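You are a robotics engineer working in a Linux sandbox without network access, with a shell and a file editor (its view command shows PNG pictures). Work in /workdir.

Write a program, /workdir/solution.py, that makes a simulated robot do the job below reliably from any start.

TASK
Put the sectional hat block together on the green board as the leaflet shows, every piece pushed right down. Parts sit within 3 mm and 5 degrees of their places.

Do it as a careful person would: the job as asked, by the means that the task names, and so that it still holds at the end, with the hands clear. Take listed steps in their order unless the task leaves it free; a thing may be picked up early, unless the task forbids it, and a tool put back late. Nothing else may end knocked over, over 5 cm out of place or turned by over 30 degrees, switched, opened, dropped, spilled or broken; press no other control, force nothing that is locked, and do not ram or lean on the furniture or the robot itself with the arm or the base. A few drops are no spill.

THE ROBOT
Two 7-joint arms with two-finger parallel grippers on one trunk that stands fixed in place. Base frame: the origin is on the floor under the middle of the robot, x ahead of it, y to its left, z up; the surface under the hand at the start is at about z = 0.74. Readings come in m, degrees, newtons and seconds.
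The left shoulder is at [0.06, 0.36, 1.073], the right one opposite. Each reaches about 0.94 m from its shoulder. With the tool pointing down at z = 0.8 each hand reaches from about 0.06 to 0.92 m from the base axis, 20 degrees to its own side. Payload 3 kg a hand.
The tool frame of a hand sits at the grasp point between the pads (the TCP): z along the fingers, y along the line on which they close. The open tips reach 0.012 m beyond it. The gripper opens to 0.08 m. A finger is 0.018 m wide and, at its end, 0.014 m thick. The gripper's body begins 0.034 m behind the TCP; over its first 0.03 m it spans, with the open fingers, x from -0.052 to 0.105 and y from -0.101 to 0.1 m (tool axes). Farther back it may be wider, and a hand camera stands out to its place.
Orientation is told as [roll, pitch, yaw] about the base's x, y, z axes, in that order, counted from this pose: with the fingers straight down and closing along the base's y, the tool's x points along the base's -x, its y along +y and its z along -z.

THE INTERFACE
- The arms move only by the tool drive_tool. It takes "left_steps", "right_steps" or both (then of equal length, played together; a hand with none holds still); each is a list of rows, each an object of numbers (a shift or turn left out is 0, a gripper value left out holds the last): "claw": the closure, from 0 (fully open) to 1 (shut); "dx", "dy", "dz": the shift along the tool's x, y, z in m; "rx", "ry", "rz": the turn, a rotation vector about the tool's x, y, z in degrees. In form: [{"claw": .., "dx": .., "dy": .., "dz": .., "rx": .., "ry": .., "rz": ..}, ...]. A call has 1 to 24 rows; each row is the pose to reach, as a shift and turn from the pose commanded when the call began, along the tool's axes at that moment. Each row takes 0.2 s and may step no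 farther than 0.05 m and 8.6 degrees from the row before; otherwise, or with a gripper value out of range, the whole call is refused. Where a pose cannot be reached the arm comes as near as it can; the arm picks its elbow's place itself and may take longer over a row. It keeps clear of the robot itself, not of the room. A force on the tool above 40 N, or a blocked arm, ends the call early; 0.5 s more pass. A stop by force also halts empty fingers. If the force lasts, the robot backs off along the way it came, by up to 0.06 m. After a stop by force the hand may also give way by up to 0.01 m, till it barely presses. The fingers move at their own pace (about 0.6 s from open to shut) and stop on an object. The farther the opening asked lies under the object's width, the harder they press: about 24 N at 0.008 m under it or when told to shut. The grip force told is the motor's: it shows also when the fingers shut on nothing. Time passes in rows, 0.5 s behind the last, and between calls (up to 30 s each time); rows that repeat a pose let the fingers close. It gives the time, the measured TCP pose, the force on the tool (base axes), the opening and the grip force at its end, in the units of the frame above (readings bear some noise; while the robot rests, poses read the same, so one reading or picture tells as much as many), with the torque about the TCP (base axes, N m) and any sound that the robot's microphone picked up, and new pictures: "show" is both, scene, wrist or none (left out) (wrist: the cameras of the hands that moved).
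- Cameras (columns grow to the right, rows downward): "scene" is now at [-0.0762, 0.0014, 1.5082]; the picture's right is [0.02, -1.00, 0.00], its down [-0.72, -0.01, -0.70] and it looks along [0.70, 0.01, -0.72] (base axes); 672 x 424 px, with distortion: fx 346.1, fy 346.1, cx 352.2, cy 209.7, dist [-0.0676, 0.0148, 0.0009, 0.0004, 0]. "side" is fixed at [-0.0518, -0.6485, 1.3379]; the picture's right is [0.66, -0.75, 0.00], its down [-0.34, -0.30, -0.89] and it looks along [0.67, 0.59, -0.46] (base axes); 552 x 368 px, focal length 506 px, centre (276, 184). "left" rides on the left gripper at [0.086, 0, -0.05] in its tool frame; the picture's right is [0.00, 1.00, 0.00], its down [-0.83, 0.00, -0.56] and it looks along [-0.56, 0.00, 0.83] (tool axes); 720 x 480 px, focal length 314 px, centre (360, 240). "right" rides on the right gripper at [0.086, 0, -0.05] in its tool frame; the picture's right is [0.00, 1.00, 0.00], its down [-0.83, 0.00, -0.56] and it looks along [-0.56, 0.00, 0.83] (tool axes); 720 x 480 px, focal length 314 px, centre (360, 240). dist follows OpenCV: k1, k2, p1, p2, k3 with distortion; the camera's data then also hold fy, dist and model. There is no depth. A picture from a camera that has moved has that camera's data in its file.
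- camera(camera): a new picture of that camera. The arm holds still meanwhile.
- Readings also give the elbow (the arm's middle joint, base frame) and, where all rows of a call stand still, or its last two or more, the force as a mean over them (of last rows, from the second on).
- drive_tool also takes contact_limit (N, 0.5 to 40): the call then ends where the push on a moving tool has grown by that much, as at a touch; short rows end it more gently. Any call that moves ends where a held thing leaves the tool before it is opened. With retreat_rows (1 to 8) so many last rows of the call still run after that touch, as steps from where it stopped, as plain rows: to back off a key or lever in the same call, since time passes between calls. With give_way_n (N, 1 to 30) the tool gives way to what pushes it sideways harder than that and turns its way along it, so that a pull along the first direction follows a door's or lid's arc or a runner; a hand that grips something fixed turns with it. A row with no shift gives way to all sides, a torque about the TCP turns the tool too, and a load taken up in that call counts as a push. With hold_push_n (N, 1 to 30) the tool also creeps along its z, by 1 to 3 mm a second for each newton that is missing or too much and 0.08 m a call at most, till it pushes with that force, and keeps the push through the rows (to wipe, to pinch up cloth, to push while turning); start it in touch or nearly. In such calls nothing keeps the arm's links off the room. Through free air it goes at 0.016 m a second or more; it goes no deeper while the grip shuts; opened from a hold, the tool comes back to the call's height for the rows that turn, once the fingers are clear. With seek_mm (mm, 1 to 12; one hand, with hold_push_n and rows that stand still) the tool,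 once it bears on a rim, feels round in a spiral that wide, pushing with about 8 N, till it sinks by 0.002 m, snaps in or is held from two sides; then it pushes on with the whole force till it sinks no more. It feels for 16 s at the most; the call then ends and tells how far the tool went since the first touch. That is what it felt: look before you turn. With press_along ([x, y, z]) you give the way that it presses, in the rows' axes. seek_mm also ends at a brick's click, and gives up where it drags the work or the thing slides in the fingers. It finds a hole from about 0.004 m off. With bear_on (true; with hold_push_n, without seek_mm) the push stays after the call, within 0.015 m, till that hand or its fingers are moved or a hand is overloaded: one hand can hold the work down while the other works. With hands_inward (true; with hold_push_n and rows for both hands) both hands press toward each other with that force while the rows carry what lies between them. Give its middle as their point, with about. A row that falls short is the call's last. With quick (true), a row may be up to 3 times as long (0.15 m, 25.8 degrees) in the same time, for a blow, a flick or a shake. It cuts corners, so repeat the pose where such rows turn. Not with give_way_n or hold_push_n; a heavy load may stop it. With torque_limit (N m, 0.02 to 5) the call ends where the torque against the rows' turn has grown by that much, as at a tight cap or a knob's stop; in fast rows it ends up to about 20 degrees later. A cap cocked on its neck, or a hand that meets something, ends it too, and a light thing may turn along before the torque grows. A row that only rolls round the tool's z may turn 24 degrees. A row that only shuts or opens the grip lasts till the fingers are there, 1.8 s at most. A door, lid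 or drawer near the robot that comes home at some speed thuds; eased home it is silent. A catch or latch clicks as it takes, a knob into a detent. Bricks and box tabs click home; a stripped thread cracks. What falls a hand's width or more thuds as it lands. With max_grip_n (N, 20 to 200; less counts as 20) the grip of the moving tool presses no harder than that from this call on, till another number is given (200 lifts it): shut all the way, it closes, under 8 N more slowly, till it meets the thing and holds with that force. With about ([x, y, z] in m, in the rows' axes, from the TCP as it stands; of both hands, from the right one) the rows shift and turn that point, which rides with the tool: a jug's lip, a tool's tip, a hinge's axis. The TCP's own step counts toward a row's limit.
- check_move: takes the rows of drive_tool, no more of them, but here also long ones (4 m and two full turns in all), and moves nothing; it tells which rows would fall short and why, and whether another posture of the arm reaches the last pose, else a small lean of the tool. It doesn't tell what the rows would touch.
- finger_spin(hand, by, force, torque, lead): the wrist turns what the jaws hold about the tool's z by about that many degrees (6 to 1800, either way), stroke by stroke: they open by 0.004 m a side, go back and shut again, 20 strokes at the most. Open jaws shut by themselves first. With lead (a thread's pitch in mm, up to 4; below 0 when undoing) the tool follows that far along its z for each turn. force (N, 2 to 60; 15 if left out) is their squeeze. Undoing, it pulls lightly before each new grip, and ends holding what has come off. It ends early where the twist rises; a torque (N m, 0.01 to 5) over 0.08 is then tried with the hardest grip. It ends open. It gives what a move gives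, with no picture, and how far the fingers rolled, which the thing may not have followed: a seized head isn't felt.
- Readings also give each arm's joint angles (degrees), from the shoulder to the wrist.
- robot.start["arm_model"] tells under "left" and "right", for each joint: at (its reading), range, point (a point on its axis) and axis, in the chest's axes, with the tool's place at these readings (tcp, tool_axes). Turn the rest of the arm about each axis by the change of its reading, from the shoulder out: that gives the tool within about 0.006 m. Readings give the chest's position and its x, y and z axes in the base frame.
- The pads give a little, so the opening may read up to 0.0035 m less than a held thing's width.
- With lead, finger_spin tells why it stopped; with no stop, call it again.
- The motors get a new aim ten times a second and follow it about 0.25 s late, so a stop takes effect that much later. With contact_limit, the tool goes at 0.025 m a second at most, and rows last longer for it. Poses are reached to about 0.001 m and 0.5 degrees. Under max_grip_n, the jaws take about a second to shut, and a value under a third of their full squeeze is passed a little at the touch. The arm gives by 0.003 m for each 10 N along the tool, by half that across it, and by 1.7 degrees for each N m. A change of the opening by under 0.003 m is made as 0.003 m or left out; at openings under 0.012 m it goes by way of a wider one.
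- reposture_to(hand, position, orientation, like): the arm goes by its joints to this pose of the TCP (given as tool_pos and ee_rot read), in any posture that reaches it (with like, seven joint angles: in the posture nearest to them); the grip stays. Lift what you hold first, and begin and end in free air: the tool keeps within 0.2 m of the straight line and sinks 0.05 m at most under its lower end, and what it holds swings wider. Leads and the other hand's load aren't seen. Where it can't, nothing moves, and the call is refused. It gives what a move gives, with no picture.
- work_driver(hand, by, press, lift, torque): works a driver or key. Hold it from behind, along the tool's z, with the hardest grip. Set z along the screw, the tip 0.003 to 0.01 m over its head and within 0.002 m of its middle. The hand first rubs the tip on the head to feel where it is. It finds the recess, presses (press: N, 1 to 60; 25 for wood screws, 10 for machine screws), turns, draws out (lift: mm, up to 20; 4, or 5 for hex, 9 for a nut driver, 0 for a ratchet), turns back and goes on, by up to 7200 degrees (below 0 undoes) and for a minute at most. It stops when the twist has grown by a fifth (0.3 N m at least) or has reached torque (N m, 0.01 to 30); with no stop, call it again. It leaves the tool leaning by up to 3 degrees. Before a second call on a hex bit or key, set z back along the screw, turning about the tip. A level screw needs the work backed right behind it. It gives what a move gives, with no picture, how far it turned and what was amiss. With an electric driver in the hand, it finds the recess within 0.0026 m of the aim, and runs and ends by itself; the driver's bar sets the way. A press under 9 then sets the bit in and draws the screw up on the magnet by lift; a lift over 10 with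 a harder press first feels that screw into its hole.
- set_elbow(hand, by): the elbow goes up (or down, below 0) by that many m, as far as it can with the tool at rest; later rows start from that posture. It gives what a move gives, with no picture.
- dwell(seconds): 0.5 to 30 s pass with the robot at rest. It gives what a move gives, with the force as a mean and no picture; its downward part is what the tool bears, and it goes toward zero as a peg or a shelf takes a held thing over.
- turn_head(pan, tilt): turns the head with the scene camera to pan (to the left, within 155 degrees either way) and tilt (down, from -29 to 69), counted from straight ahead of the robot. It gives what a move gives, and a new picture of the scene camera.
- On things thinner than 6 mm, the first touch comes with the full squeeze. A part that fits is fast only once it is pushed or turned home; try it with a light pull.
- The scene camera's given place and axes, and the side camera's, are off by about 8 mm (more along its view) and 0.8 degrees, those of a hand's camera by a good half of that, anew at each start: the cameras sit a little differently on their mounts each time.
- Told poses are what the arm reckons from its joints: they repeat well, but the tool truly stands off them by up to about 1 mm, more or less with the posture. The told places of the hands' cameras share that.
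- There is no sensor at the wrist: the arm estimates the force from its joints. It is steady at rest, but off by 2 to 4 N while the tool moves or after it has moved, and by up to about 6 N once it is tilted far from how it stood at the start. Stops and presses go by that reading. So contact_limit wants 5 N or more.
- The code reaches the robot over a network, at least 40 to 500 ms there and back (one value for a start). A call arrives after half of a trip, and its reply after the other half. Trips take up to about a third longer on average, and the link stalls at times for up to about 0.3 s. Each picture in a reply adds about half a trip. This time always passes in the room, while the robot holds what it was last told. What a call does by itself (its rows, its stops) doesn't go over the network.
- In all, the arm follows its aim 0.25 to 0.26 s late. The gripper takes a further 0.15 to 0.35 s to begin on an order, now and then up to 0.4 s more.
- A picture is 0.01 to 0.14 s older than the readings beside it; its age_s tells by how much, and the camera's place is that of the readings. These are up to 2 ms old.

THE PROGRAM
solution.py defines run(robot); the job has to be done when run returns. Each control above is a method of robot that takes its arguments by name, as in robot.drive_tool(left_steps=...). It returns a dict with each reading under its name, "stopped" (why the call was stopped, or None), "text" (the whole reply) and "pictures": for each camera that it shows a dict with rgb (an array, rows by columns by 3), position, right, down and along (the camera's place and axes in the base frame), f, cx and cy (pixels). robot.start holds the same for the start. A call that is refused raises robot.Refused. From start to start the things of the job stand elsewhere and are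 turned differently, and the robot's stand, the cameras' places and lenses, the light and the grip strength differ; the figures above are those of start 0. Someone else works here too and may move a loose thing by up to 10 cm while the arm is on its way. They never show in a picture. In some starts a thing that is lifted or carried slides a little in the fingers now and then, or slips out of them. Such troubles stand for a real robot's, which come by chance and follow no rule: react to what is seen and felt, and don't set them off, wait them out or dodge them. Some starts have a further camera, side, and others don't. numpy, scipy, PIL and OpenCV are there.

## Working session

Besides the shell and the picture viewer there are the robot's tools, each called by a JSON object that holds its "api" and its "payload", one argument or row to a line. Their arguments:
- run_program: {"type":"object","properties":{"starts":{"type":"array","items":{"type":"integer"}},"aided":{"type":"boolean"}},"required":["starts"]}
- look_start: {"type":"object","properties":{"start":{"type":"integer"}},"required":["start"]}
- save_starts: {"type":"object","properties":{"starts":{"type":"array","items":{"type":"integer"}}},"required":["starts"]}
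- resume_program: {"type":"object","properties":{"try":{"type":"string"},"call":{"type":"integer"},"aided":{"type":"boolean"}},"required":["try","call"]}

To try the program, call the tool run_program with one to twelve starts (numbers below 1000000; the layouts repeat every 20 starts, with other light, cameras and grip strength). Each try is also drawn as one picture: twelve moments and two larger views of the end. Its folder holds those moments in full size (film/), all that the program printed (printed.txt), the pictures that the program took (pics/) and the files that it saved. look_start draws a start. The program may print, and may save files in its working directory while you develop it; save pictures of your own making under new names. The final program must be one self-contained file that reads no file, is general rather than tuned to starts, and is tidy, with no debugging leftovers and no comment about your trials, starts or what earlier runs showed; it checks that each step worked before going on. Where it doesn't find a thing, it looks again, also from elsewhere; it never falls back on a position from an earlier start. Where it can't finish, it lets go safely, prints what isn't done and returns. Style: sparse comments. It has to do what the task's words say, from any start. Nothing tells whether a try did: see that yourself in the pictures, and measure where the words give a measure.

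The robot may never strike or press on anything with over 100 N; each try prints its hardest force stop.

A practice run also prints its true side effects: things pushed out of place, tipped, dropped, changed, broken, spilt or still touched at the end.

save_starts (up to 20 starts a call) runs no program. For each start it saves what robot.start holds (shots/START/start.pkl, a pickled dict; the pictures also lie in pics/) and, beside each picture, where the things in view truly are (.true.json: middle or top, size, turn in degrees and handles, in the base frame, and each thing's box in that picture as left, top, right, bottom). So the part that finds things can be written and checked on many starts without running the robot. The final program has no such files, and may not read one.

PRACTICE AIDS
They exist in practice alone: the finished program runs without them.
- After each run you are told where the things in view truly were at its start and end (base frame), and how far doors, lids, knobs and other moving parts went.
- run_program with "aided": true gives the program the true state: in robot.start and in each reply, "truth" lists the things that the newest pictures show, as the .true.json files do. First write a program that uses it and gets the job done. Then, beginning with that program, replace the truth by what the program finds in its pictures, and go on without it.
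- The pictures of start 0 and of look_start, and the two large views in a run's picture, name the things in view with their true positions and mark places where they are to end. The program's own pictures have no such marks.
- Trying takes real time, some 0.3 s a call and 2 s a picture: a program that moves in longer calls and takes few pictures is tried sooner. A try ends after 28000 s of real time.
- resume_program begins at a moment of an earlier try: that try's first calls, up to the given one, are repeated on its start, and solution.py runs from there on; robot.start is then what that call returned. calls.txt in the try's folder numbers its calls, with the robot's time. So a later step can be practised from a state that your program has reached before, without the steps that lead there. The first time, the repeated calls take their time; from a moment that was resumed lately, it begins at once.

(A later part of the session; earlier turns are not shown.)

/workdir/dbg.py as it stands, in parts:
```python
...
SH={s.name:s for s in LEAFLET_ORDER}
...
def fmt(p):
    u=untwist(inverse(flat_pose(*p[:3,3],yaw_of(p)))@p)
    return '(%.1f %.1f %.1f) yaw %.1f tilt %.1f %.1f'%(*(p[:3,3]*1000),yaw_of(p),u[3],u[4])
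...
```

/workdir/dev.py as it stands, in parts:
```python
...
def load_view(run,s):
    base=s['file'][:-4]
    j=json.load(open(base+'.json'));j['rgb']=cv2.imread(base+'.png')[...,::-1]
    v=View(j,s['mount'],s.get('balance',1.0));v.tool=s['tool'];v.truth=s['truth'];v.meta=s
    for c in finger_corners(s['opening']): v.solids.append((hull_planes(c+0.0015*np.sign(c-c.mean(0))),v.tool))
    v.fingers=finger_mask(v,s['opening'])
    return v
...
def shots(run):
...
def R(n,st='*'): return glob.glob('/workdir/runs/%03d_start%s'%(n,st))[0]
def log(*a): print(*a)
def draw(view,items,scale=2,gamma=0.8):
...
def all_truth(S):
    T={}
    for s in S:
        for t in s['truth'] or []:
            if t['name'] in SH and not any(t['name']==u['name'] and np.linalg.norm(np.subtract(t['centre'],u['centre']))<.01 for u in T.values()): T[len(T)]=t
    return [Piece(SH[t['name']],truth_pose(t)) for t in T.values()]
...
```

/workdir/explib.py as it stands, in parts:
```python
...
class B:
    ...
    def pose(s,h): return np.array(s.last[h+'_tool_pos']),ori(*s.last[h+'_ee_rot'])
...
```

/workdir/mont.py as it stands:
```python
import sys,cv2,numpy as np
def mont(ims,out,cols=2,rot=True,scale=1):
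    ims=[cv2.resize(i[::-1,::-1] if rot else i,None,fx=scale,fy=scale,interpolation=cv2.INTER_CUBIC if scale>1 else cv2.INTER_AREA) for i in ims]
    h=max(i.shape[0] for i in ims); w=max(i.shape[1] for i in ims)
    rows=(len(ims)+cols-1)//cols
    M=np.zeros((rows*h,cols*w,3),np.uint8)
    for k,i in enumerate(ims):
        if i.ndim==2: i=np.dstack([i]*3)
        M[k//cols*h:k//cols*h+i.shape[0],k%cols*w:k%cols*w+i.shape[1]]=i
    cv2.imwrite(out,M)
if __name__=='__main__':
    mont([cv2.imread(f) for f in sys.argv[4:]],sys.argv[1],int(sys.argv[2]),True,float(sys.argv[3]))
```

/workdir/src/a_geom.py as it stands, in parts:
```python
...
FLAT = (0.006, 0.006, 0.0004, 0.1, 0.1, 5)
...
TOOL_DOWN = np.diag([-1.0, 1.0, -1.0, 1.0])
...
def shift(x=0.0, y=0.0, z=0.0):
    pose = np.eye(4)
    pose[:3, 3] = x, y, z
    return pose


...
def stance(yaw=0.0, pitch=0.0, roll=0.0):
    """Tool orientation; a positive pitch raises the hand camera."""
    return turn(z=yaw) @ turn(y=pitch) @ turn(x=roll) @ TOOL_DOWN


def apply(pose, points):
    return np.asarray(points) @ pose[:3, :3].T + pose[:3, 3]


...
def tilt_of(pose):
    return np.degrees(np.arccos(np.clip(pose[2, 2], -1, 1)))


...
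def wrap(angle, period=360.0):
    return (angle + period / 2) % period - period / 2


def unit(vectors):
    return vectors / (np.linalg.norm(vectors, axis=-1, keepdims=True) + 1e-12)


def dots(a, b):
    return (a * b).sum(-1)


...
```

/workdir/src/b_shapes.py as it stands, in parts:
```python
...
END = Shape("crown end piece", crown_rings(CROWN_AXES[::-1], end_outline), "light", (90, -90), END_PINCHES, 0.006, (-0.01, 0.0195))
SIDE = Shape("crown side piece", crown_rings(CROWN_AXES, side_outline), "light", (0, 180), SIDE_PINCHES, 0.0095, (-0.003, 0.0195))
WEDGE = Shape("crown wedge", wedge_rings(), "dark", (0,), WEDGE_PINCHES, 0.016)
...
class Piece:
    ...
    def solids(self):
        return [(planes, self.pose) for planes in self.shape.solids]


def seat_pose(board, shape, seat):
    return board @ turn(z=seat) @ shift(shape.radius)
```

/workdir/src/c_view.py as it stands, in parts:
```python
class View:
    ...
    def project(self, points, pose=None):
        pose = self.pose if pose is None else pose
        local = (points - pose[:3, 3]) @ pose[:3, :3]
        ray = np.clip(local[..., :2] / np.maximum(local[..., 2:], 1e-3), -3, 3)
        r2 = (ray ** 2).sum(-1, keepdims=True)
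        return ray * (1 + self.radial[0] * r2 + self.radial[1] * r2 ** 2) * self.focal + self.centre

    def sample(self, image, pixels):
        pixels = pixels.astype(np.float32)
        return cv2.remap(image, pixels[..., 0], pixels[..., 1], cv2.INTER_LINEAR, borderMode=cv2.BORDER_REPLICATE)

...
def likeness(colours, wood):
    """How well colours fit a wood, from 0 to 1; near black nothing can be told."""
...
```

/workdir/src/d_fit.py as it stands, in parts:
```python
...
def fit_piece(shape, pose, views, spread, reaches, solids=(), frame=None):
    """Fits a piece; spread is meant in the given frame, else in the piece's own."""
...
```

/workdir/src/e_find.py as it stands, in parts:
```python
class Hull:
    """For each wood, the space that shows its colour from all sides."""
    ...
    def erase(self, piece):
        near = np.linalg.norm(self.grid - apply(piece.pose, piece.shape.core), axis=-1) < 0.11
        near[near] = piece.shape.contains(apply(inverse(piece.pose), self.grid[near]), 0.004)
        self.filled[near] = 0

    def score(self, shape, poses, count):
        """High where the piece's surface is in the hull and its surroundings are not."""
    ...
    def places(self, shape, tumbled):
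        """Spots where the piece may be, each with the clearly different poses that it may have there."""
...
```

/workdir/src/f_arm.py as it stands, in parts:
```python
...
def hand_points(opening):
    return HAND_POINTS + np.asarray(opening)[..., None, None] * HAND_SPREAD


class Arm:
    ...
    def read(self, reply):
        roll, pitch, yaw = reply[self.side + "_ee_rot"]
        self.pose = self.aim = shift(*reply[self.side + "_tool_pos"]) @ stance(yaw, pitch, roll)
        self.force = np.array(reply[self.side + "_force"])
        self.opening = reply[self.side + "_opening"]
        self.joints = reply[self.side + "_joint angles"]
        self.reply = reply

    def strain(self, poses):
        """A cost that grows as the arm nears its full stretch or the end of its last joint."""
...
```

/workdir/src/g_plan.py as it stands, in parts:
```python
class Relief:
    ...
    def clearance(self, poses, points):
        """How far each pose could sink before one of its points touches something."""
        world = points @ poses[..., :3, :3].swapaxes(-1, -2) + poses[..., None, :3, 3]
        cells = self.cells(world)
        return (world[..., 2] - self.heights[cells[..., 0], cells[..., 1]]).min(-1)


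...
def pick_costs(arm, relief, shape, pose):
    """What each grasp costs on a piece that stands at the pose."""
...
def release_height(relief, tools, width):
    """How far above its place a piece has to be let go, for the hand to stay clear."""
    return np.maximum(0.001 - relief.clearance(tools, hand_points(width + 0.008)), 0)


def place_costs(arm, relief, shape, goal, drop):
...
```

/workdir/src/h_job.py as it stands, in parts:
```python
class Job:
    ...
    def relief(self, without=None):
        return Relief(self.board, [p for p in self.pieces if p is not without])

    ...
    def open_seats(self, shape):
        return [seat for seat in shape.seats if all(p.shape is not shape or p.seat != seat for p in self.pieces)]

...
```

```bash
cd /workdir && tail -14 runs/022_start2/log.txt | cut -c1-220; tail -6 runs/022_start2/joints.txt; echo; sed -n '/== short brim/,/== crown end/p' runs/022_start6/log.txt | cut -c1-200 | head -60
```

```text
[49]   found crown side piece (717.4 -595.2 740.2) yaw -63.3 tilt -0.0 -0.0 0.84 d [0.4, -0.2, 0.7] yaw -0.3 tilt 0/0.0
[49]   found crown side piece (694.7 -323.5 740.0) yaw 3.9 tilt 0.0 -0.0 0.77 d [-0.3, -0.5, 0.5] yaw -0.1 tilt 0/0.0
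[49]   found sizing slip (594.7 -535.5 745.1) yaw -110.6 tilt -0.0 -0.0 0.69 d [0.7, -0.5, 0.6] yaw 0.4 tilt 0/0.0
[49]   found sizing slip (581.9 -569.0 745.2) yaw -110.7 tilt 0.0 0.0 0.63 d [-0.1, -0.0, 0.7] yaw 0.3 tilt 0/0.0
[49]   found crown wedge (702.6 -424.9 739.9) yaw 170.1 tilt 0.0 0.0 0.65 d [0.6, 0.1, 0.2] yaw 0.1 tilt 0/0.0
[49] == long brim piece seat 180 left cost 0.6 G [9.0, 22.0, 16.0] yaw 100 pitch 0 from (633.2 58.0 740.0) yaw 90.3 tilt
[51]    short: right hand out of reach, approached as far as the arm can: row 1
[55]   pre [0.6, 1.7, -0.0, 0.0, 0.0, 0.1] 0.84
[57]   pre [0.8, 1.8, -0.2, 0.0, 0.0, 0.1] 0.8
[62]   shut [0.5, -0.2, 0.2, -0.1, 0.6, 0.7] 0.68 0.0405
[65]    stop: stopped in row 1 (left hand): the force on the tool passed its limit at 40 N (the readings are from after the stop); the commanded pose is now the mea
[65]    go failed: at [548.0, -154.0, 793.0] [-80.0, -0.0, -1.0] goal [549.0, -154.0, 784.0] [-80.0, 0.0, -0.0] strain 0.0 0.0 [46.7, 49.4, -0.3, 86.1, 1.0, 44.7, -33.9]
[65] TROUBLE the left hand did not get through: stopped in row 1 (left hand): the force on the tool passed its limit at 40 N (the readings are from after the stop); the commanded pose is now the measured one
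[65] cpu 31.915605919 seated 0
59 drive l [609, 68, 786] [0, 0, -170] [14, 39, 14, 110, -16, 34, -132] el [307, 277, 1270]
60 drive l [609, 67, 756] [0, 0, -169] [15, 43, 13, 108, -17, 31, -130] el [319, 271, 1251]
61 drive l [609, 67, 756] [0, 0, -169] [15, 43, 13, 108, -17, 31, -130] el [319, 271, 1251]
63 drive l [609, 68, 805] [0, 0, -169] [13, 36, 15, 110, -15, 36, -131] el [300, 281, 1279]
64 drive l [548, -154, 806] [0, 0, -80] [47, 48, 0, 86, 1, 46, -34] el [259, 149, 1223]
65 drive l [548, -154, 793] [0, 0, -80] [47, 49, 0, 86, 1, 45, -34] el [262, 147, 1216]

[99] == short brim piece seat 90 left cost 0.9 G [13.0, 1.0, 23.0] yaw 90 pitch 12 from (450.2 440.5 739.7) yaw -94.4 ti
[102]   pre [0.2, 0.2, -0.1, -0.0, 0.0, 0.0] 0.8
[104]   pre [1.1, 0.5, -0.1, -0.0, 0.0, -0.0] 0.75
[109]   shut [1.2, -0.0, -0.3, -0.0, -0.0, -1.0] 0.64 0.0413
[113]    short: left hand out of reach, approached as far as the arm can: row 1
[114]   held [-0.1, -0.0, 0.1, -0.1, 0.1, -0.1] 0.67 [0.0, -0.0, -0.0, -0.4, -0.3, -0.2] 0.68 
[114]     truth d [0.2, 0.3, -0.3] yaw -0.1 tilt 0/0.1
[114]   board [-1.0, -0.2, -0.0, -0.0, -0.0, -0.1] 0.71
[116]   down early 0.0 [0.4, 0.1, -0.6, -0.2, 0.2, 0.1] F [1.3, -2.4, 3.6] open 41.3 t 209
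[121]   press [0 0] 1.2 F [1.0, -1.7, 10.9] open 0.0 t 216
[124]   inspect [-0.6, -0.1, 0.0, -0.0, 0.0, 0.3] 0.75
[124]     seated truth d [1.2, 0.5, 0.1] yaw 0.2 tilt 0/0.0
[124] == short brim piece seat -90 left cost 1.5 G [13.0, 0.0, 21.0] yaw -90 pitch 0 from (641.7 350.5 739.7) yaw 90.1 til
[128]   pre [-0.6, 0.1, -0.0, 0.0, 0.0, 0.0] 0.84
[130]   pre [-0.7, -0.2, -0.2, 0.0, -0.0, 0.0] 0.8
[135]   shut [0.3, -0.5, 0.1, -0.0, -0.1, 1.0] 0.79 0.0413
[140]   held [-0.3, 0.1, 1.1, -0.5, -0.8, -0.4] 0.38 [2.9, -0.2, 1.8, -0.3, -0.1, -2.3] 0.55 SLID
[140]     truth d [0.2, -0.0, 0.1] yaw 0.5 tilt 0/0.2
[140]   board [-1.1, 0.2, 0.1, 0.0, -0.0, -0.1] 0.57
[142]   held [0.0, 0.1, 0.0, -0.0, -0.0, -0.1] 0.57 [0.0, 0.1, -0.0, -0.0, -0.1, -0.1] 0.57 
[142]     truth d [0.3, 0.7, -0.4] yaw 0.2 tilt 0/0.1
[142]   board [-1.3, 0.3, 0.1, 0.0, -0.0, -0.1] 0.57
[144]   down early 4.1 [-0.7, -0.6, 4.6, -0.0, 0.3, 0.2] F [-0.1, -0.8, 3.6] open 41.0 t 250
[149]   press [0 0] 1.2 F [-0.2, 1.1, 10.3] open 0.0 t 258
[153]   inspect [-1.2, -1.1, 0.1, -0.0, 0.0, -0.5] 0.76
[153]     seated truth d [1.8, -1.0, 0.1] yaw 0.2 tilt 0/0.0
[153] == crown end piece seat 90 left cost 0.0 G [0.0, 0.0, 52.0] yaw -90 pitch 0 from (500.7 -235.7 740.1) yaw -77.2 t
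```

```bash
cd /workdir && cat > t_p2.py <<'EOF'
exec(open('dev.py').read())
import sys
class Rob: pass
def job_at(run,st,call):
    S=pickle.load(open(R(run,st)+'/shots.pkl','rb'))
    r=Rob();r.start=pickle.load(open(f'shots/{int(st)%20}/start.pkl','rb'))
    job=Job(r);s=[s for s in S if s['call']<=call][-1]
    for a in job.arms: a.board=[q['board'] for q in S if q['side']==a.side and q['board'] is not None][-1]
    job.board=job.arms[1].board
    job.pieces=[Piece(SH[a],b,c) for a,b,c in s['pieces']]
    return job
if __name__=='__main__':
  for st_,call,sh in (('6',263,WEDGE),('12',282,WEDGE),('13',226,SIDE)):
    job=job_at(22,st_,call)
    p=[p for p in job.pieces if p.shape is sh and p.seat is None][0];seat=job.open_seats(sh)[0]
    print(st_,fmt(p.pose),seat)
    for a in job.arms:
        t=pick_costs(a,job.relief(),sh,p.pose);g=seat_pose(a.board,sh,seat);q=place_costs(a,job.relief(p),sh,g,sh.drop)
        print(a.side,'pick',np.isfinite(t).sum(),t.min(),'place',np.isfinite(q).sum(),q.min(), release_height(job.relief(p),g@sh.grasps,sh.widths).min())
EOF
python t_p2.py
```

```text
Traceback (most recent call last):
  File "/workdir/t_p2.py", line 15, in <module>
    p=[p for p in job.pieces if p.shape is sh and p.seat is None][0];seat=job.open_seats(sh)[0]
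      ~~~~~~~~~~~~~~~~~~~~~~~~~~~~~~~~~~~~~~~~~~~~~~~~~~~~~~~~~~~^^^
IndexError: list index out of range
```

```bash
cd /workdir && grep -E "found|forget" runs/022_start6/log.txt | cut -c1-130;echo; grep -E "found|forget" runs/022_start12/log.txt | cut -c1-130 | tail -7; echo; grep -E "found|forget" runs/022_start13/log.txt | cut -c1-130 | tail -7;  grep -E "found|forget|TROU" runs/022_start15/log.txt | cut -c1-130 | tail -7;grep -E "found|forget|TROU" runs/022_start14/log.txt | cut -c1-130 | tail -7
```

```text
[25]   found long brim piece (652.5 466.1 739.8) yaw 100.3 tilt 0.0 0.0 0.83 d [1.6, 1.1, -0.2] yaw 0.3 tilt 0/0.0
[25]   found long brim piece (641.8 270.8 739.6) yaw 89.9 tilt 0.0 0.0 0.88 d [1.8, 0.8, -0.4] yaw -0.1 tilt 0/0.0
[25]   found short brim piece (641.7 350.5 739.7) yaw 90.1 tilt -0.0 0.0 0.83 d [1.7, 0.5, -0.3] yaw 0.1 tilt 0/0.0
[25]   found short brim piece (450.2 440.5 739.7) yaw -94.4 tilt 0.0 -0.0 0.78 d [1.2, 0.5, -0.3] yaw -0.4 tilt 0/0.0
[47]   found crown end piece (500.7 -235.7 740.1) yaw -77.2 tilt 0.0 -0.0 0.8 d [0.7, 1.3, 0.6] yaw -0.2 tilt 0/0.0
[47]   found crown end piece (610.7 -143.2 740.2) yaw -94.4 tilt 0.0 -0.1 0.72 d [0.7, -0.1, 0.7] yaw -0.4 tilt 0/0.1
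[47]   found crown side piece (641.3 -263.0 740.0) yaw -10.7 tilt 0.0 -0.0 0.72 d [-0.7, 0.0, 0.5] yaw -0.7 tilt 0/0.0
[47]   found crown side piece (732.0 -152.2 739.9) yaw 51.5 tilt 0.0 -0.0 0.7 d [0.0, -1.2, 0.4] yaw 0.5 tilt 0/0.0
[47]   found sizing slip (565.5 -323.1 745.0) yaw -95.7 tilt -0.0 -0.0 0.63 d [-0.5, 0.9, 0.5] yaw -0.7 tilt 0/0.0
[47]   found sizing slip (562.2 -358.7 744.9) yaw -95.7 tilt -0.0 0.0 0.61 d [-0.8, 0.3, 0.4] yaw -0.7 tilt 0/0.0
[276]   found crown wedge (859.3 722.1 768.7) yaw 94.0 tilt -37.1 -35.5 0.53 none

[47]   found crown end piece (616.6 -178.2 740.2) yaw -98.7 tilt 0.0 -0.0 0.76 d [0.6, -0.1, 0.7] yaw -0.7 tilt 0/0.0
[47]   found crown side piece (757.8 -333.1 740.2) yaw 26.0 tilt 0.0 -0.0 0.78 d [-1.2, -1.1, 0.7] yaw 0.0 tilt 0/0.0
[47]   found crown side piece (765.6 -198.0 740.0) yaw -30.1 tilt 0.0 -0.0 0.74 d [-0.4, -1.0, 0.5] yaw -0.1 tilt 0/0.0
[47]   found sizing slip (621.0 -356.6 745.2) yaw -73.7 tilt 0.0 -0.0 0.66 d [-1.0, -0.6, 0.7] yaw -0.7 tilt 0/0.0
[47]   found sizing slip (631.0 -390.9 745.2) yaw -73.7 tilt -0.0 0.0 0.67 d [-1.0, 0.1, 0.7] yaw -0.7 tilt 0/0.0
[244]   found crown side piece (686.7 -216.0 740.1) yaw -22.7 tilt 0.0 -0.0 0.89 d [-1.3, 0.0, 0.6] yaw -0.7 tilt 0/0.0
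[257]   found crown wedge (909.9 675.0 766.5) yaw -90.3 tilt 34.3 39.7 0.48 none

[48]   found crown end piece (626.6 -262.4 740.2) yaw 85.1 tilt -0.0 -0.1 0.82 d [1.6, 0.5, 0.7] yaw 0.1 tilt 0/0.1
[48]   found crown end piece (611.0 -180.0 740.2) yaw -89.0 tilt -0.0 -0.0 0.88 d [1.0, 0.0, 0.7] yaw -0.0 tilt 0/0.0
[48]   found crown side piece (782.1 -423.4 739.9) yaw 74.5 tilt -0.0 -0.0 0.81 d [0.1, -0.4, 0.4] yaw -0.5 tilt 0/0.0
[48]   found crown side piece (772.1 -182.2 740.1) yaw 31.7 tilt 0.0 -0.0 0.66 d [1.1, -0.2, 0.6] yaw 0.7 tilt 0/0.0
[48]   found sizing slip (660.9 -375.8 744.9) yaw -117.3 tilt 0.0 0.0 0.64 d [0.9, 0.2, 0.4] yaw -0.3 tilt 0/0.0
[48]   found sizing slip (644.5 -407.7 745.0) yaw -117.4 tilt 0.0 0.0 0.59 d [0.5, 0.3, 0.5] yaw -0.4 tilt 0/0.0
[252]   found crown wedge (776.0 -275.1 740.0) yaw -63.6 tilt 0.0 -0.0 0.7 d [1.0, -0.1, 0.3] yaw 0.4 tilt 0/0.0
[140] TROUBLE the short brim piece slipped out of the fingers
[151]   found short brim piece (672.6 376.3 740.0) yaw 83.2 tilt -0.0 -0.0 0.7 d [-0.4, -0.7, -0.0] yaw 0.2 tilt 0/0.0
[212] TROUBLE the crown end piece slipped out of the fingers
[224]   found crown end piece (636.2 -277.0 758.5) yaw -91.1 tilt -0.2 -39.0 0.84 d [-0.3, 0.5, 0.6] yaw -0.1 tilt 39/39.0
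[224] TROUBLE no crown end piece is where a hand can take it
[252] TROUBLE no crown end piece is where a hand can take it
[278] TROUBLE no crown end piece is where a hand can take it
[189] TROUBLE the crown end piece is no longer in its place
[202]   found crown end piece (459.2 -277.9 740.2) yaw -97.5 tilt 0.0 -0.0 0.88 d [0.2, 0.1, 0.7] yaw -0.5 tilt 0/0.0
[317] TROUBLE the sizing slip slipped out of the fingers
[329]   found sizing slip (505.1 -267.4 741.8) yaw -99.0 tilt -0.9 91.5 0.74 d [0.6, 0.6, -2.1] yaw -150.0 tilt 90/91.5
[354] TROUBLE no sizing slip is where a hand can take it
[381] TROUBLE no sizing slip is where a hand can take it
[408] TROUBLE no sizing slip is where a hand can take it
```

```bash
cd /workdir && cat > t16.py <<'EOF'
exec(open('dev.py').read())
import sys
run,st_,side,name=int(sys.argv[1]),sys.argv[2],sys.argv[3],sys.argv[4]
S=shots(R(run,st_));V=[load_view(0,s) for s in S if s['tag']=='survey' and s['side']==side][:6]
T=all_truth([v.meta for v in V]);sh=globals()[name]
b=V[0].meta['board'][:3,3];sg=1 if side=='left' else -1;mid=b[:2]+[-.05,.36*sg]
H=Hull(V,mid-.3,mid+.3)
tp=[p for p in T if p.shape is sh]
others=[p for p in T if p.shape is not sh]
for p in others:H.erase(p)
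sol=[x for p in others for x in p.solids()]
for p in tp:
    print('true',fmt(p.pose),'hull score',H.score(sh,p.pose[None],100),fit_piece(sh,p.pose,V,FLAT,(.003,.002,.002),sol)[1])
    ims=[]
    for v in V:
        im=draw(v,[],1,.8);c=v.project(apply(p.pose,sh.core)).astype(int)
        crop=cv2.getRectSubPix(im,(200,200),tuple(map(float,c)));ims.append(cv2.resize(crop,None,fx=2,fy=2))
        px=v.project(apply(p.pose,[0,0,.05])[None,None]);col=v.sample(cv2.GaussianBlur(v.rgb,(0,0),1.5),px)[0,0];print(c,col.round(),np.log((col[0]+15)/(col[1]+15)).round(2),likeness(col,sh.wood).round(2))
    mont(ims,'tmp/m.png',3,True,1)
for ps in H.places(sh,False):
    print([ (fmt(q)[:34],round(fit_piece(sh,q,V,FLAT,(0.008, 0.005, 0.003, 0.002, 0.002),sol)[1],2)) for q in ps])
EOF
python t16.py 22 12 right WEDGE; python t16.py 22 13 right WEDGE;python t16.py 22 6 right WEDGE
```

```text
true (774.0 -417.0 740.0) yaw -152.0 tilt 0.0 0.0 hull score [0.5039563] 0.5370523883927785
[448 -87] [79. 79. 79.] 0.01 0.0
[161  28] [178. 147. 141.] 0.18 1.0
[220 285] [186. 161. 160.] 0.13 0.71
[444 246] [158. 122. 113.] 0.23 1.0
[299 278] [126.  85.  71.] 0.34 1.0
[223 132] [117.  77.  63.] 0.37 1.0
[('(868.1 -565.5 740.0) yaw -129.5 ti', np.float64(0.09)), ('(868.7 -566.0 740.0) yaw 51.9 tilt', np.float64(0.09)), ('(867.1 -568.2 740.0) yaw -34.8 til', np.float64(0.07)), ('(862.1 -565.1 740.0) yaw 138.7 til', np.float64(0.08))]
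[('(843.6 -542.6 740.0) yaw -132.2 ti', np.float64(0.14)), ('(843.6 -543.6 740.0) yaw 49.3 tilt', np.float64(0.13)), ('(846.1 -544.4 740.0) yaw -45.1 til', np.float64(0.12)), ('(839.7 -540.6 740.0) yaw 133.1 til', np.float64(0.12))]
[('(897.9 -589.5 740.0) yaw -127.8 ti', np.float64(0.03)), ('(899.4 -590.0 740.0) yaw 51.7 tilt', np.float64(0.04)), ('(894.1 -591.7 740.0) yaw 134.9 til', np.float64(0.03)), ('(894.6 -592.0 740.0) yaw -40.3 til', np.float64(0.04))]
[('(819.8 -532.7 740.0) yaw -95.2 til', np.float64(0.21)), ('(820.1 -532.6 740.0) yaw 85.9 tilt', np.float64(0.21)), ('(817.4 -535.9 740.0) yaw -2.6 tilt', np.float64(0.18)), ('(820.8 -536.3 740.0) yaw 175.9 til', np.float64(0.19))]
[('(746.8 -589.8 740.0) yaw -14.1 til', np.float64(0.1)), ('(745.1 -587.0 740.0) yaw 74.8 tilt', np.float64(0.12)), ('(747.4 -588.7 740.0) yaw -115.2 ti', np.float64(0.1)), ('(744.4 -587.3 740.0) yaw 165.3 til', np.float64(0.11))]
true (775.0 -275.0 740.0) yaw 116.0 tilt 0.0 0.0 hull score [0.5498869] 0.6128909179520629
[299  38] [50. 27. 16.] 0.42 1.0
[236 191] [52. 29. 19.] 0.42 1.0
[346 284] [49. 28. 18.] 0.4 1.0
[548 160] [56. 34. 24.] 0.38 1.0
[407 333] [54. 32. 24.] 0.39 1.0
[215 266] [54. 33. 25.] 0.37 1.0
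[('(895.5 -580.5 740.0) yaw 136.1 til', np.float64(0.1)), ('(896.2 -580.7 740.0) yaw -45.0 til', np.float64(0.1)), ('(895.6 -580.2 740.0) yaw -134.3 ti', np.float64(0.08)), ('(894.8 -577.4 740.0) yaw 41.1 tilt', np.float64(0.1))]
[('(884.8 -570.1 740.0) yaw 139.8 til', np.float64(0.11)), ('(875.7 -560.9 740.0) yaw -131.9 ti', np.float64(0.1)), ('(875.7 -560.9 740.0) yaw 48.1 tilt', np.float64(0.1)), ('(881.5 -568.9 740.0) yaw -37.7 til', np.float64(0.12))]
[('(853.9 -539.0 740.0) yaw -136.1 ti', np.float64(0.15)), ('(854.6 -540.4 740.0) yaw 45.4 tilt', np.float64(0.13)), ('(851.4 -538.5 740.0) yaw -41.5 til', np.float64(0.14)), ('(853.3 -539.7 740.0) yaw 133.3 til', np.float64(0.13))]
[('(903.6 -589.2 740.0) yaw 133.7 til', np.float64(0.05)), ('(917.4 -601.5 740.0) yaw -48.4 til', np.float64(0.05)), ('(920.3 -606.3 740.0) yaw -141.3 ti', np.float64(0.05)), ('(915.6 -602.8 740.0) yaw 39.1 tilt', np.float64(0.04))]
[('(744.0 -529.6 740.0) yaw -91.3 til', np.float64(0.22)), ('(745.1 -529.3 740.0) yaw 88.8 tilt', np.float64(0.22)), ('(742.8 -534.1 740.0) yaw 179.6 til', np.float64(0.17)), ('(749.5 -534.1 740.0) yaw -0.8 tilt', np.float64(0.19))]
true (618.0 -427.0 740.0) yaw -82.0 tilt 0.0 0.0 hull score [0.5826731] 0.5705024250567232
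[561  18] [117.  75.  60.] 0.38 1.0
[269 -83] [92. 90. 87.] 0.02 0.0
[163 193] [131.  90.  77.] 0.33 1.0
[345 218] [154. 114. 102.] 0.27 1.0
[302 162] [125.  82.  67.] 0.37 1.0
[355 103] [125.  80.  64.] 0.38 1.0
[('(841.1 -510.7 740.0) yaw -131.9 ti', np.float64(0.08)), ('(841.2 -510.8 740.0) yaw 48.6 tilt', np.float64(0.08)), ('(842.2 -514.8 740.0) yaw 139.1 til', np.float64(0.1)), ('(843.9 -515.0 740.0) yaw -43.2 til', np.float64(0.1))]
[('(815.8 -488.4 740.0) yaw -131.7 ti', np.float64(0.14)), ('(814.6 -489.4 740.0) yaw 49.8 tilt', np.float64(0.13)), ('(816.2 -490.5 740.0) yaw -45.5 til', np.float64(0.14)), ('(816.4 -491.1 740.0) yaw 135.1 til', np.float64(0.13))]
[('(799.5 -484.8 740.0) yaw 76.9 tilt', np.float64(0.14)), ('(790.2 -481.8 740.0) yaw -94.1 til', np.float64(0.2)), ('(790.4 -486.8 740.0) yaw -7.0 tilt', np.float64(0.17)), ('(802.5 -489.3 740.0) yaw 177.3 til', np.float64(0.18))]
[('(759.9 -481.0 740.0) yaw -89.8 til', np.float64(0.19)), ('(763.8 -481.1 740.0) yaw 89.1 tilt', np.float64(0.19)), ('(754.7 -484.0 740.0) yaw 0.6 tilt ', np.float64(0.15)), ('(759.2 -483.9 740.0) yaw 179.7 til', np.float64(0.15))]
[('(693.2 -480.9 740.0) yaw -89.7 til', np.float64(0.2)), ('(693.7 -481.0 740.0) yaw 89.7 tilt', np.float64(0.2)), ('(693.4 -483.4 740.0) yaw 0.6 tilt ', np.float64(0.19)), ('(693.5 -487.3 740.0) yaw -171.8 ti', np.float64(0.18))]
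```

View /workdir/tmp/m.png

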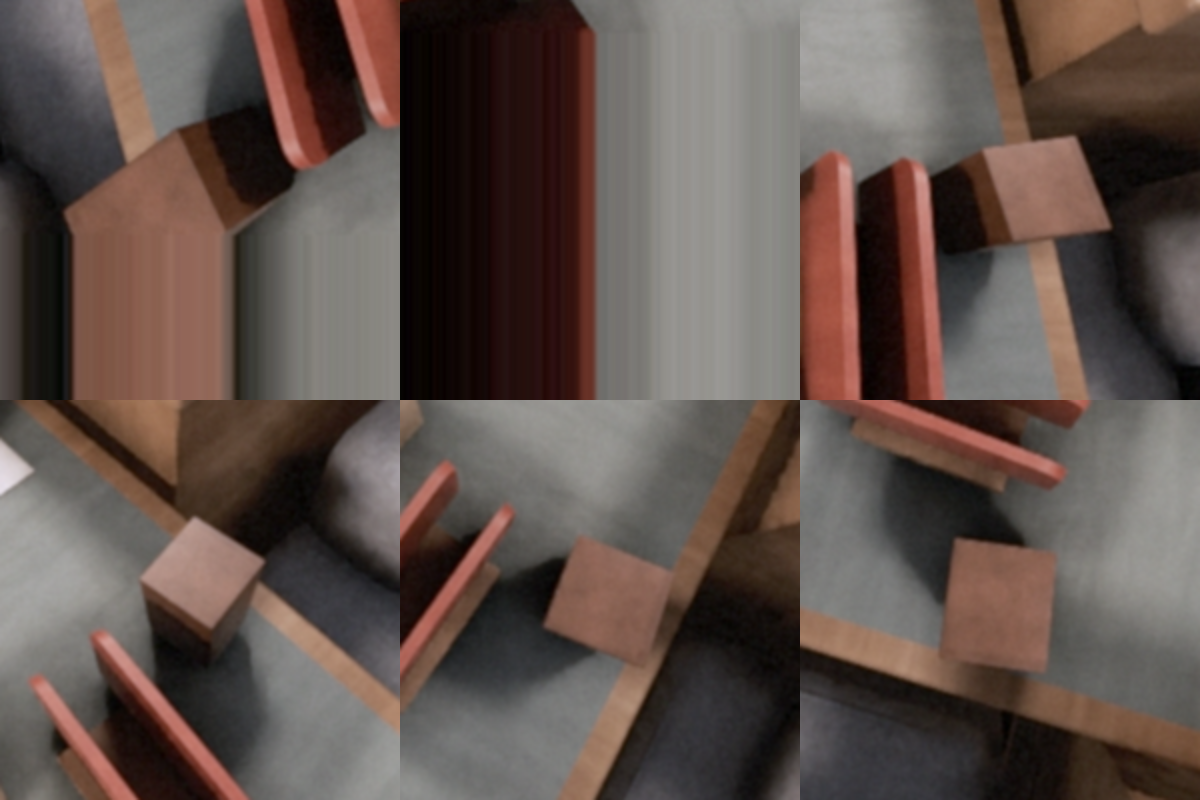

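```bash
cd /workdir
python - <<'EOF'
import pickle,numpy as np
s=pickle.load(open('shots/0/start.pkl','rb'))
for k,v in s['arm_model']['left'].items(): print(k,np.round(v,3).tolist())
EOF
cat > t17.py <<'EOF'
exec(open('t_p2.py').read().split("if __name__")[0])
job=job_at(22,'13',226);sh=SIDE
p=[p for p in job.pieces if p.shape is sh and p.seat is None][0];seat=job.open_seats(sh)[0]
for a in job.arms:
    t=pick_costs(a,job.relief(),sh,p.pose);g=seat_pose(a.board,sh,seat);q=place_costs(a,job.relief(p),sh,g,sh.drop)
    print(a.side,'pick',np.isfinite(t).sum(),t.min(),'place',np.isfinite(q).sum(),q.min())
    T=p.pose@sh.grasps;c=job.relief().clearance(T,hand_points(sh.widths+.012));st_=a.strain(T)
    print(np.sort(c[np.isfinite(st_)])[::-1][:8].round(4))
EOF
python t17.py; grep -h "down early" runs/022_start1[0-6]/log.txt | awk '{print $(NF-4),$(NF-2)}' | tr -d ']' | sort -k2 -n | awk '{k=int($2/5)*5; s[k]+=$1;n[k]++} END{for(k in s)print k,s[k]/n[k],n[k]}'
```

```text
at [11.12, 12.39, 4.05, 100.17, -0.93, 67.44, 15.41]
range [[-164.0, 164.0], [-99.0, 99.0], [-164.0, 164.0], [6.0, 174.0], [-164.0, 164.0], [-33.0, 179.0], [-209.0, 119.0]]
point [[0.06, 0.36, 0.0], [0.06, 0.36, 0.0], [0.126, 0.347, 0.309], [0.204, 0.326, 0.291], [0.577, 0.224, 0.22], [0.577, 0.224, 0.22], [0.662, 0.201, 0.113]]
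axis [[0.0, 0.0, -1.0], [0.193, 0.981, 0.0], [-0.21, 0.041, -0.977], [0.26, 0.966, -0.015], [-0.89, 0.246, 0.383], [0.266, 0.964, -0.0], [-0.0, 0.0, 1.0]]
left pick 0 inf place 42 0.0
[]
right pick 0 inf place 33 0.0
[-0.0188 -0.0205 -0.0205 -0.0211 -0.0213 -0.0214 -0.0222 -0.0225]
0 -0.075 4
5 -0.833333 3
35 1.38182 11
40 0.715 20
45 -6.34413e-17 7
50 2.22727 11
55 0.692857 14Traceback (most recent call last):
  File "<stdin>", line 3, in <module>
    return _wrapfunc(a, 'round', decimals=decimals, out=out)
    return _wrapit(obj, method, *args, **kwds)
    result = getattr(arr, method)(*args, **kwds)
numpy._core._exceptions._UFuncOutputCastingError: Cannot cast ufunc 'multiply' output from dtype('float64') to dtype('bool') with casting rule 'same_kind'
```

```bash
cd /workdir && python - <<'EOF'
exec(open('dev.py').read())
ims=[]
for run,st_,c0 in ((22,'15',213),(22,'14',318)):
    S=[s for s in shots(R(run,st_)) if s['call']>c0 and s['tag']=='scan'][:3]
    ims+=[draw(load_view(0,s),[],.8) for s in S]
mont(ims,'tmp/m.png',3,True,1)
EOF
```

```text
(no output)
```

View /workdir/tmp/m.png

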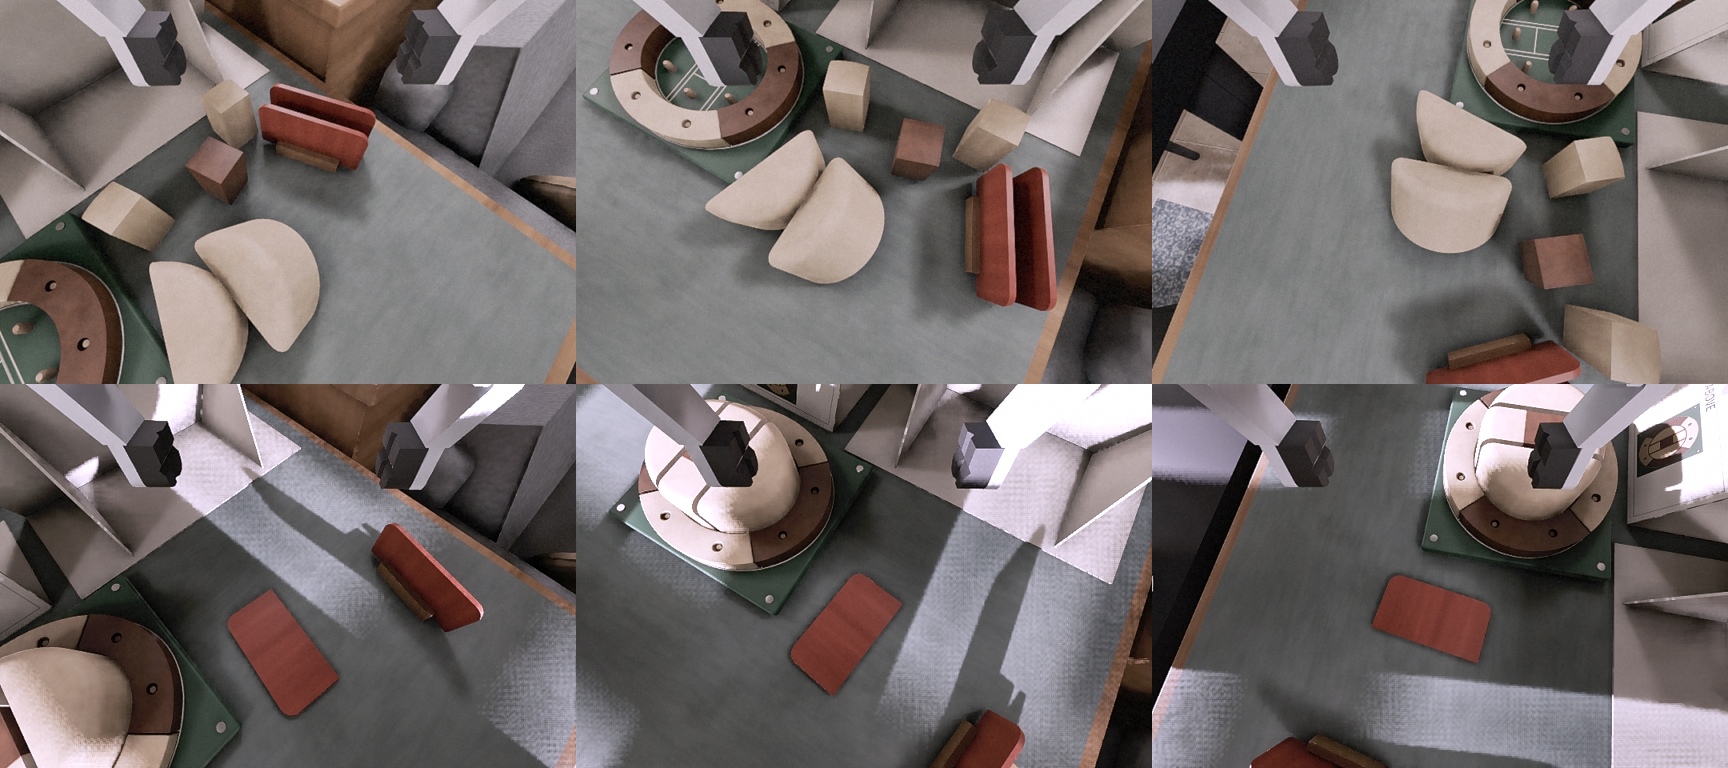

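```bash
cd /workdir && cat > t18.py <<'EOF'
exec(open('dev.py').read())
import re
rows=[]
for f in glob.glob('runs/02[12]_*/joints.txt'):
    for l in open(f):
        m=re.match(r'(\d+) (\w+) (\w) (\[.*?\]) (\[.*?\]) (\[.*?\]) el (\[.*?\])',l)
        p,r,j,e=(np.array(eval(m.group(k)),float) for k in (4,5,6,7))
        rows.append((m.group(3),shift(*p/1e3)@stance(r[2],r[1],r[0]),j,e/1e3,f))
def wrist(poses,sign):
    S=np.array([.06,.36*sign,1.073])
    axis=poses[...,:3,2];back=S-poses[...,:3,3]+.207*axis
    across=lambda v,a:unit(v-dots(v,a)[...,None]*a)
    t0=toward=across(back,axis)
    for _ in range(3):
        d=back-.088*toward;L=np.linalg.norm(d,axis=-1,keepdims=True);d=d/L
        g=np.arccos(np.clip((L**2+.393**2-.3266**2)/(2*.393*L),-1,1))+np.radians(12.1)
        f=np.cos(g)*d+np.sin(g)*across(np.array([0,0,1.]),d)
        toward=across(f,axis);toward=toward*np.sign(dots(toward,t0))[...,None]
    spin=lambda t:wrap(np.degrees(np.arctan2(dots(t,poses[...,:3,1]),dots(t,poses[...,:3,0])))+45*sign)
    j6=np.degrees(np.arctan2(dots(f,toward),-dots(f,axis)))
    j5=np.degrees(np.arccos(np.clip(dots(unit(np.cross(toward,axis)),unit(np.cross(d,[0,0,-1.]))),-1,1)))
    return spin(t0),spin(toward),j6,j5,L[...,0]
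for side,sg in (('l',1),('r',-1)):
    Q=[r for r in rows if r[0]==side];P=np.array([r[1] for r in Q]);J=np.array([r[2] for r in Q])
    s0,s1,j6,j5,L=wrist(P,sg)
    act=J[:,6]+45*sg
    for nm,s in (('old',s0),('new',s1)):
        e=min((np.abs(wrap(k*s-act)) for k in (1,-1)),key=np.median);print(side,nm,np.percentile(e,[50,90,99,100]).round(1))
    print(' j6 err',np.percentile(np.abs(j6-J[:,5]),[50,90,99]).round(1),'j6 pct',np.percentile(J[:,5],[0,1,10,50]),'j5',np.percentile(np.abs(J[:,4]),[50,90,99,100]),'j5 pred',np.percentile(j5,[50,90,99,100]).round())
    for k,r in enumerate(Q):
        if '021' in r[4] and tilt_of(r[1]@TOOL_DOWN)>30 and k%3==0: print('  ',(r[1][:3,3]*1e3).round(),r[2],'pred spin %.0f/%.0f act %.0f j6 %.0f j5 %.0f'%(s0[k],s1[k],act[k],j6[k],j5[k]))
EOF
python t18.py
```

```text
l old [ 7.  14.7 37.1 49.5]
l new [ 5.8 13.9 77.2 96.4]
 j6 err [ 0.6  3.5 17. ] j6 pct [-10.    -4.36  24.2   44.  ] j5 [11. 27. 52. 72.] j5 pred [ 1. 18. 76. 87.]
   [ 450.  110. 1041.] [ 34. -17. -11. 148.  59.  46. -19.] pred spin 67/24 act 26 j6 48 j5 62
   [ 386.  164. 1037.] [ 72. -61. -63. 168. -55.  28. -94.] pred spin -87/-126 act -49 j6 27 j5 54
   [ 390.  111. 1041.] [  92.  -71.  -76.  160.  -48.   35. -121.] pred spin -110/-154 act -76 j6 46 j5 62
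   [ 419.  110. 1040.] [ 77. -36. -52. 157.  26.  28.   4.] pred spin 68/25 act 49 j6 47 j5 62
   [ 411.  164. 1037.] [ 76. -56. -65. 165. -52.  26. -97.] pred spin -89/-129 act -52 j6 28 j5 56
   [ 419.  111. 1040.] [  96.  -69.  -78.  155.  -46.   35. -124.] pred spin -112/-155 act -79 j6 47 j5 62
   [ 420.  110. 1040.] [ 75. -35. -50. 157.  28.  28.   3.] pred spin 68/25 act 48 j6 47 j5 62
   [ 411.  164. 1037.] [ 75. -56. -65. 165. -52.  25. -98.] pred spin -88/-129 act -53 j6 27 j5 56
   [ 420.  110. 1041.] [  96.  -68.  -78.  155.  -45.   36. -125.] pred spin -111/-154 act -80 j6 47 j5 61
r old [ 70.6 147.1 175.1 179. ]
r new [ 70.9 150.1 175.1 178.8]
 j6 err [0.6 2.6 8. ] j6 pct [-10.  17.  29.  46.] j5 [11.   25.   57.89 87.  ] j5 pred [ 0. 18. 51. 91.]
   [373. -54. 972.] [ 92. -18. -66. 163. -56.  -9. -74.] pred spin 74/-7 act -119 j6 -24 j5 88
   [372. -54. 970.] [ 92. -17. -67. 162. -60. -10. -70.] pred spin 74/-6 act -115 j6 -24 j5 86
   [386. -54. 971.] [ 97. -18. -73. 161. -56.  -9. -75.] pred spin 76/-8 act -120 j6 -25 j5 89
```

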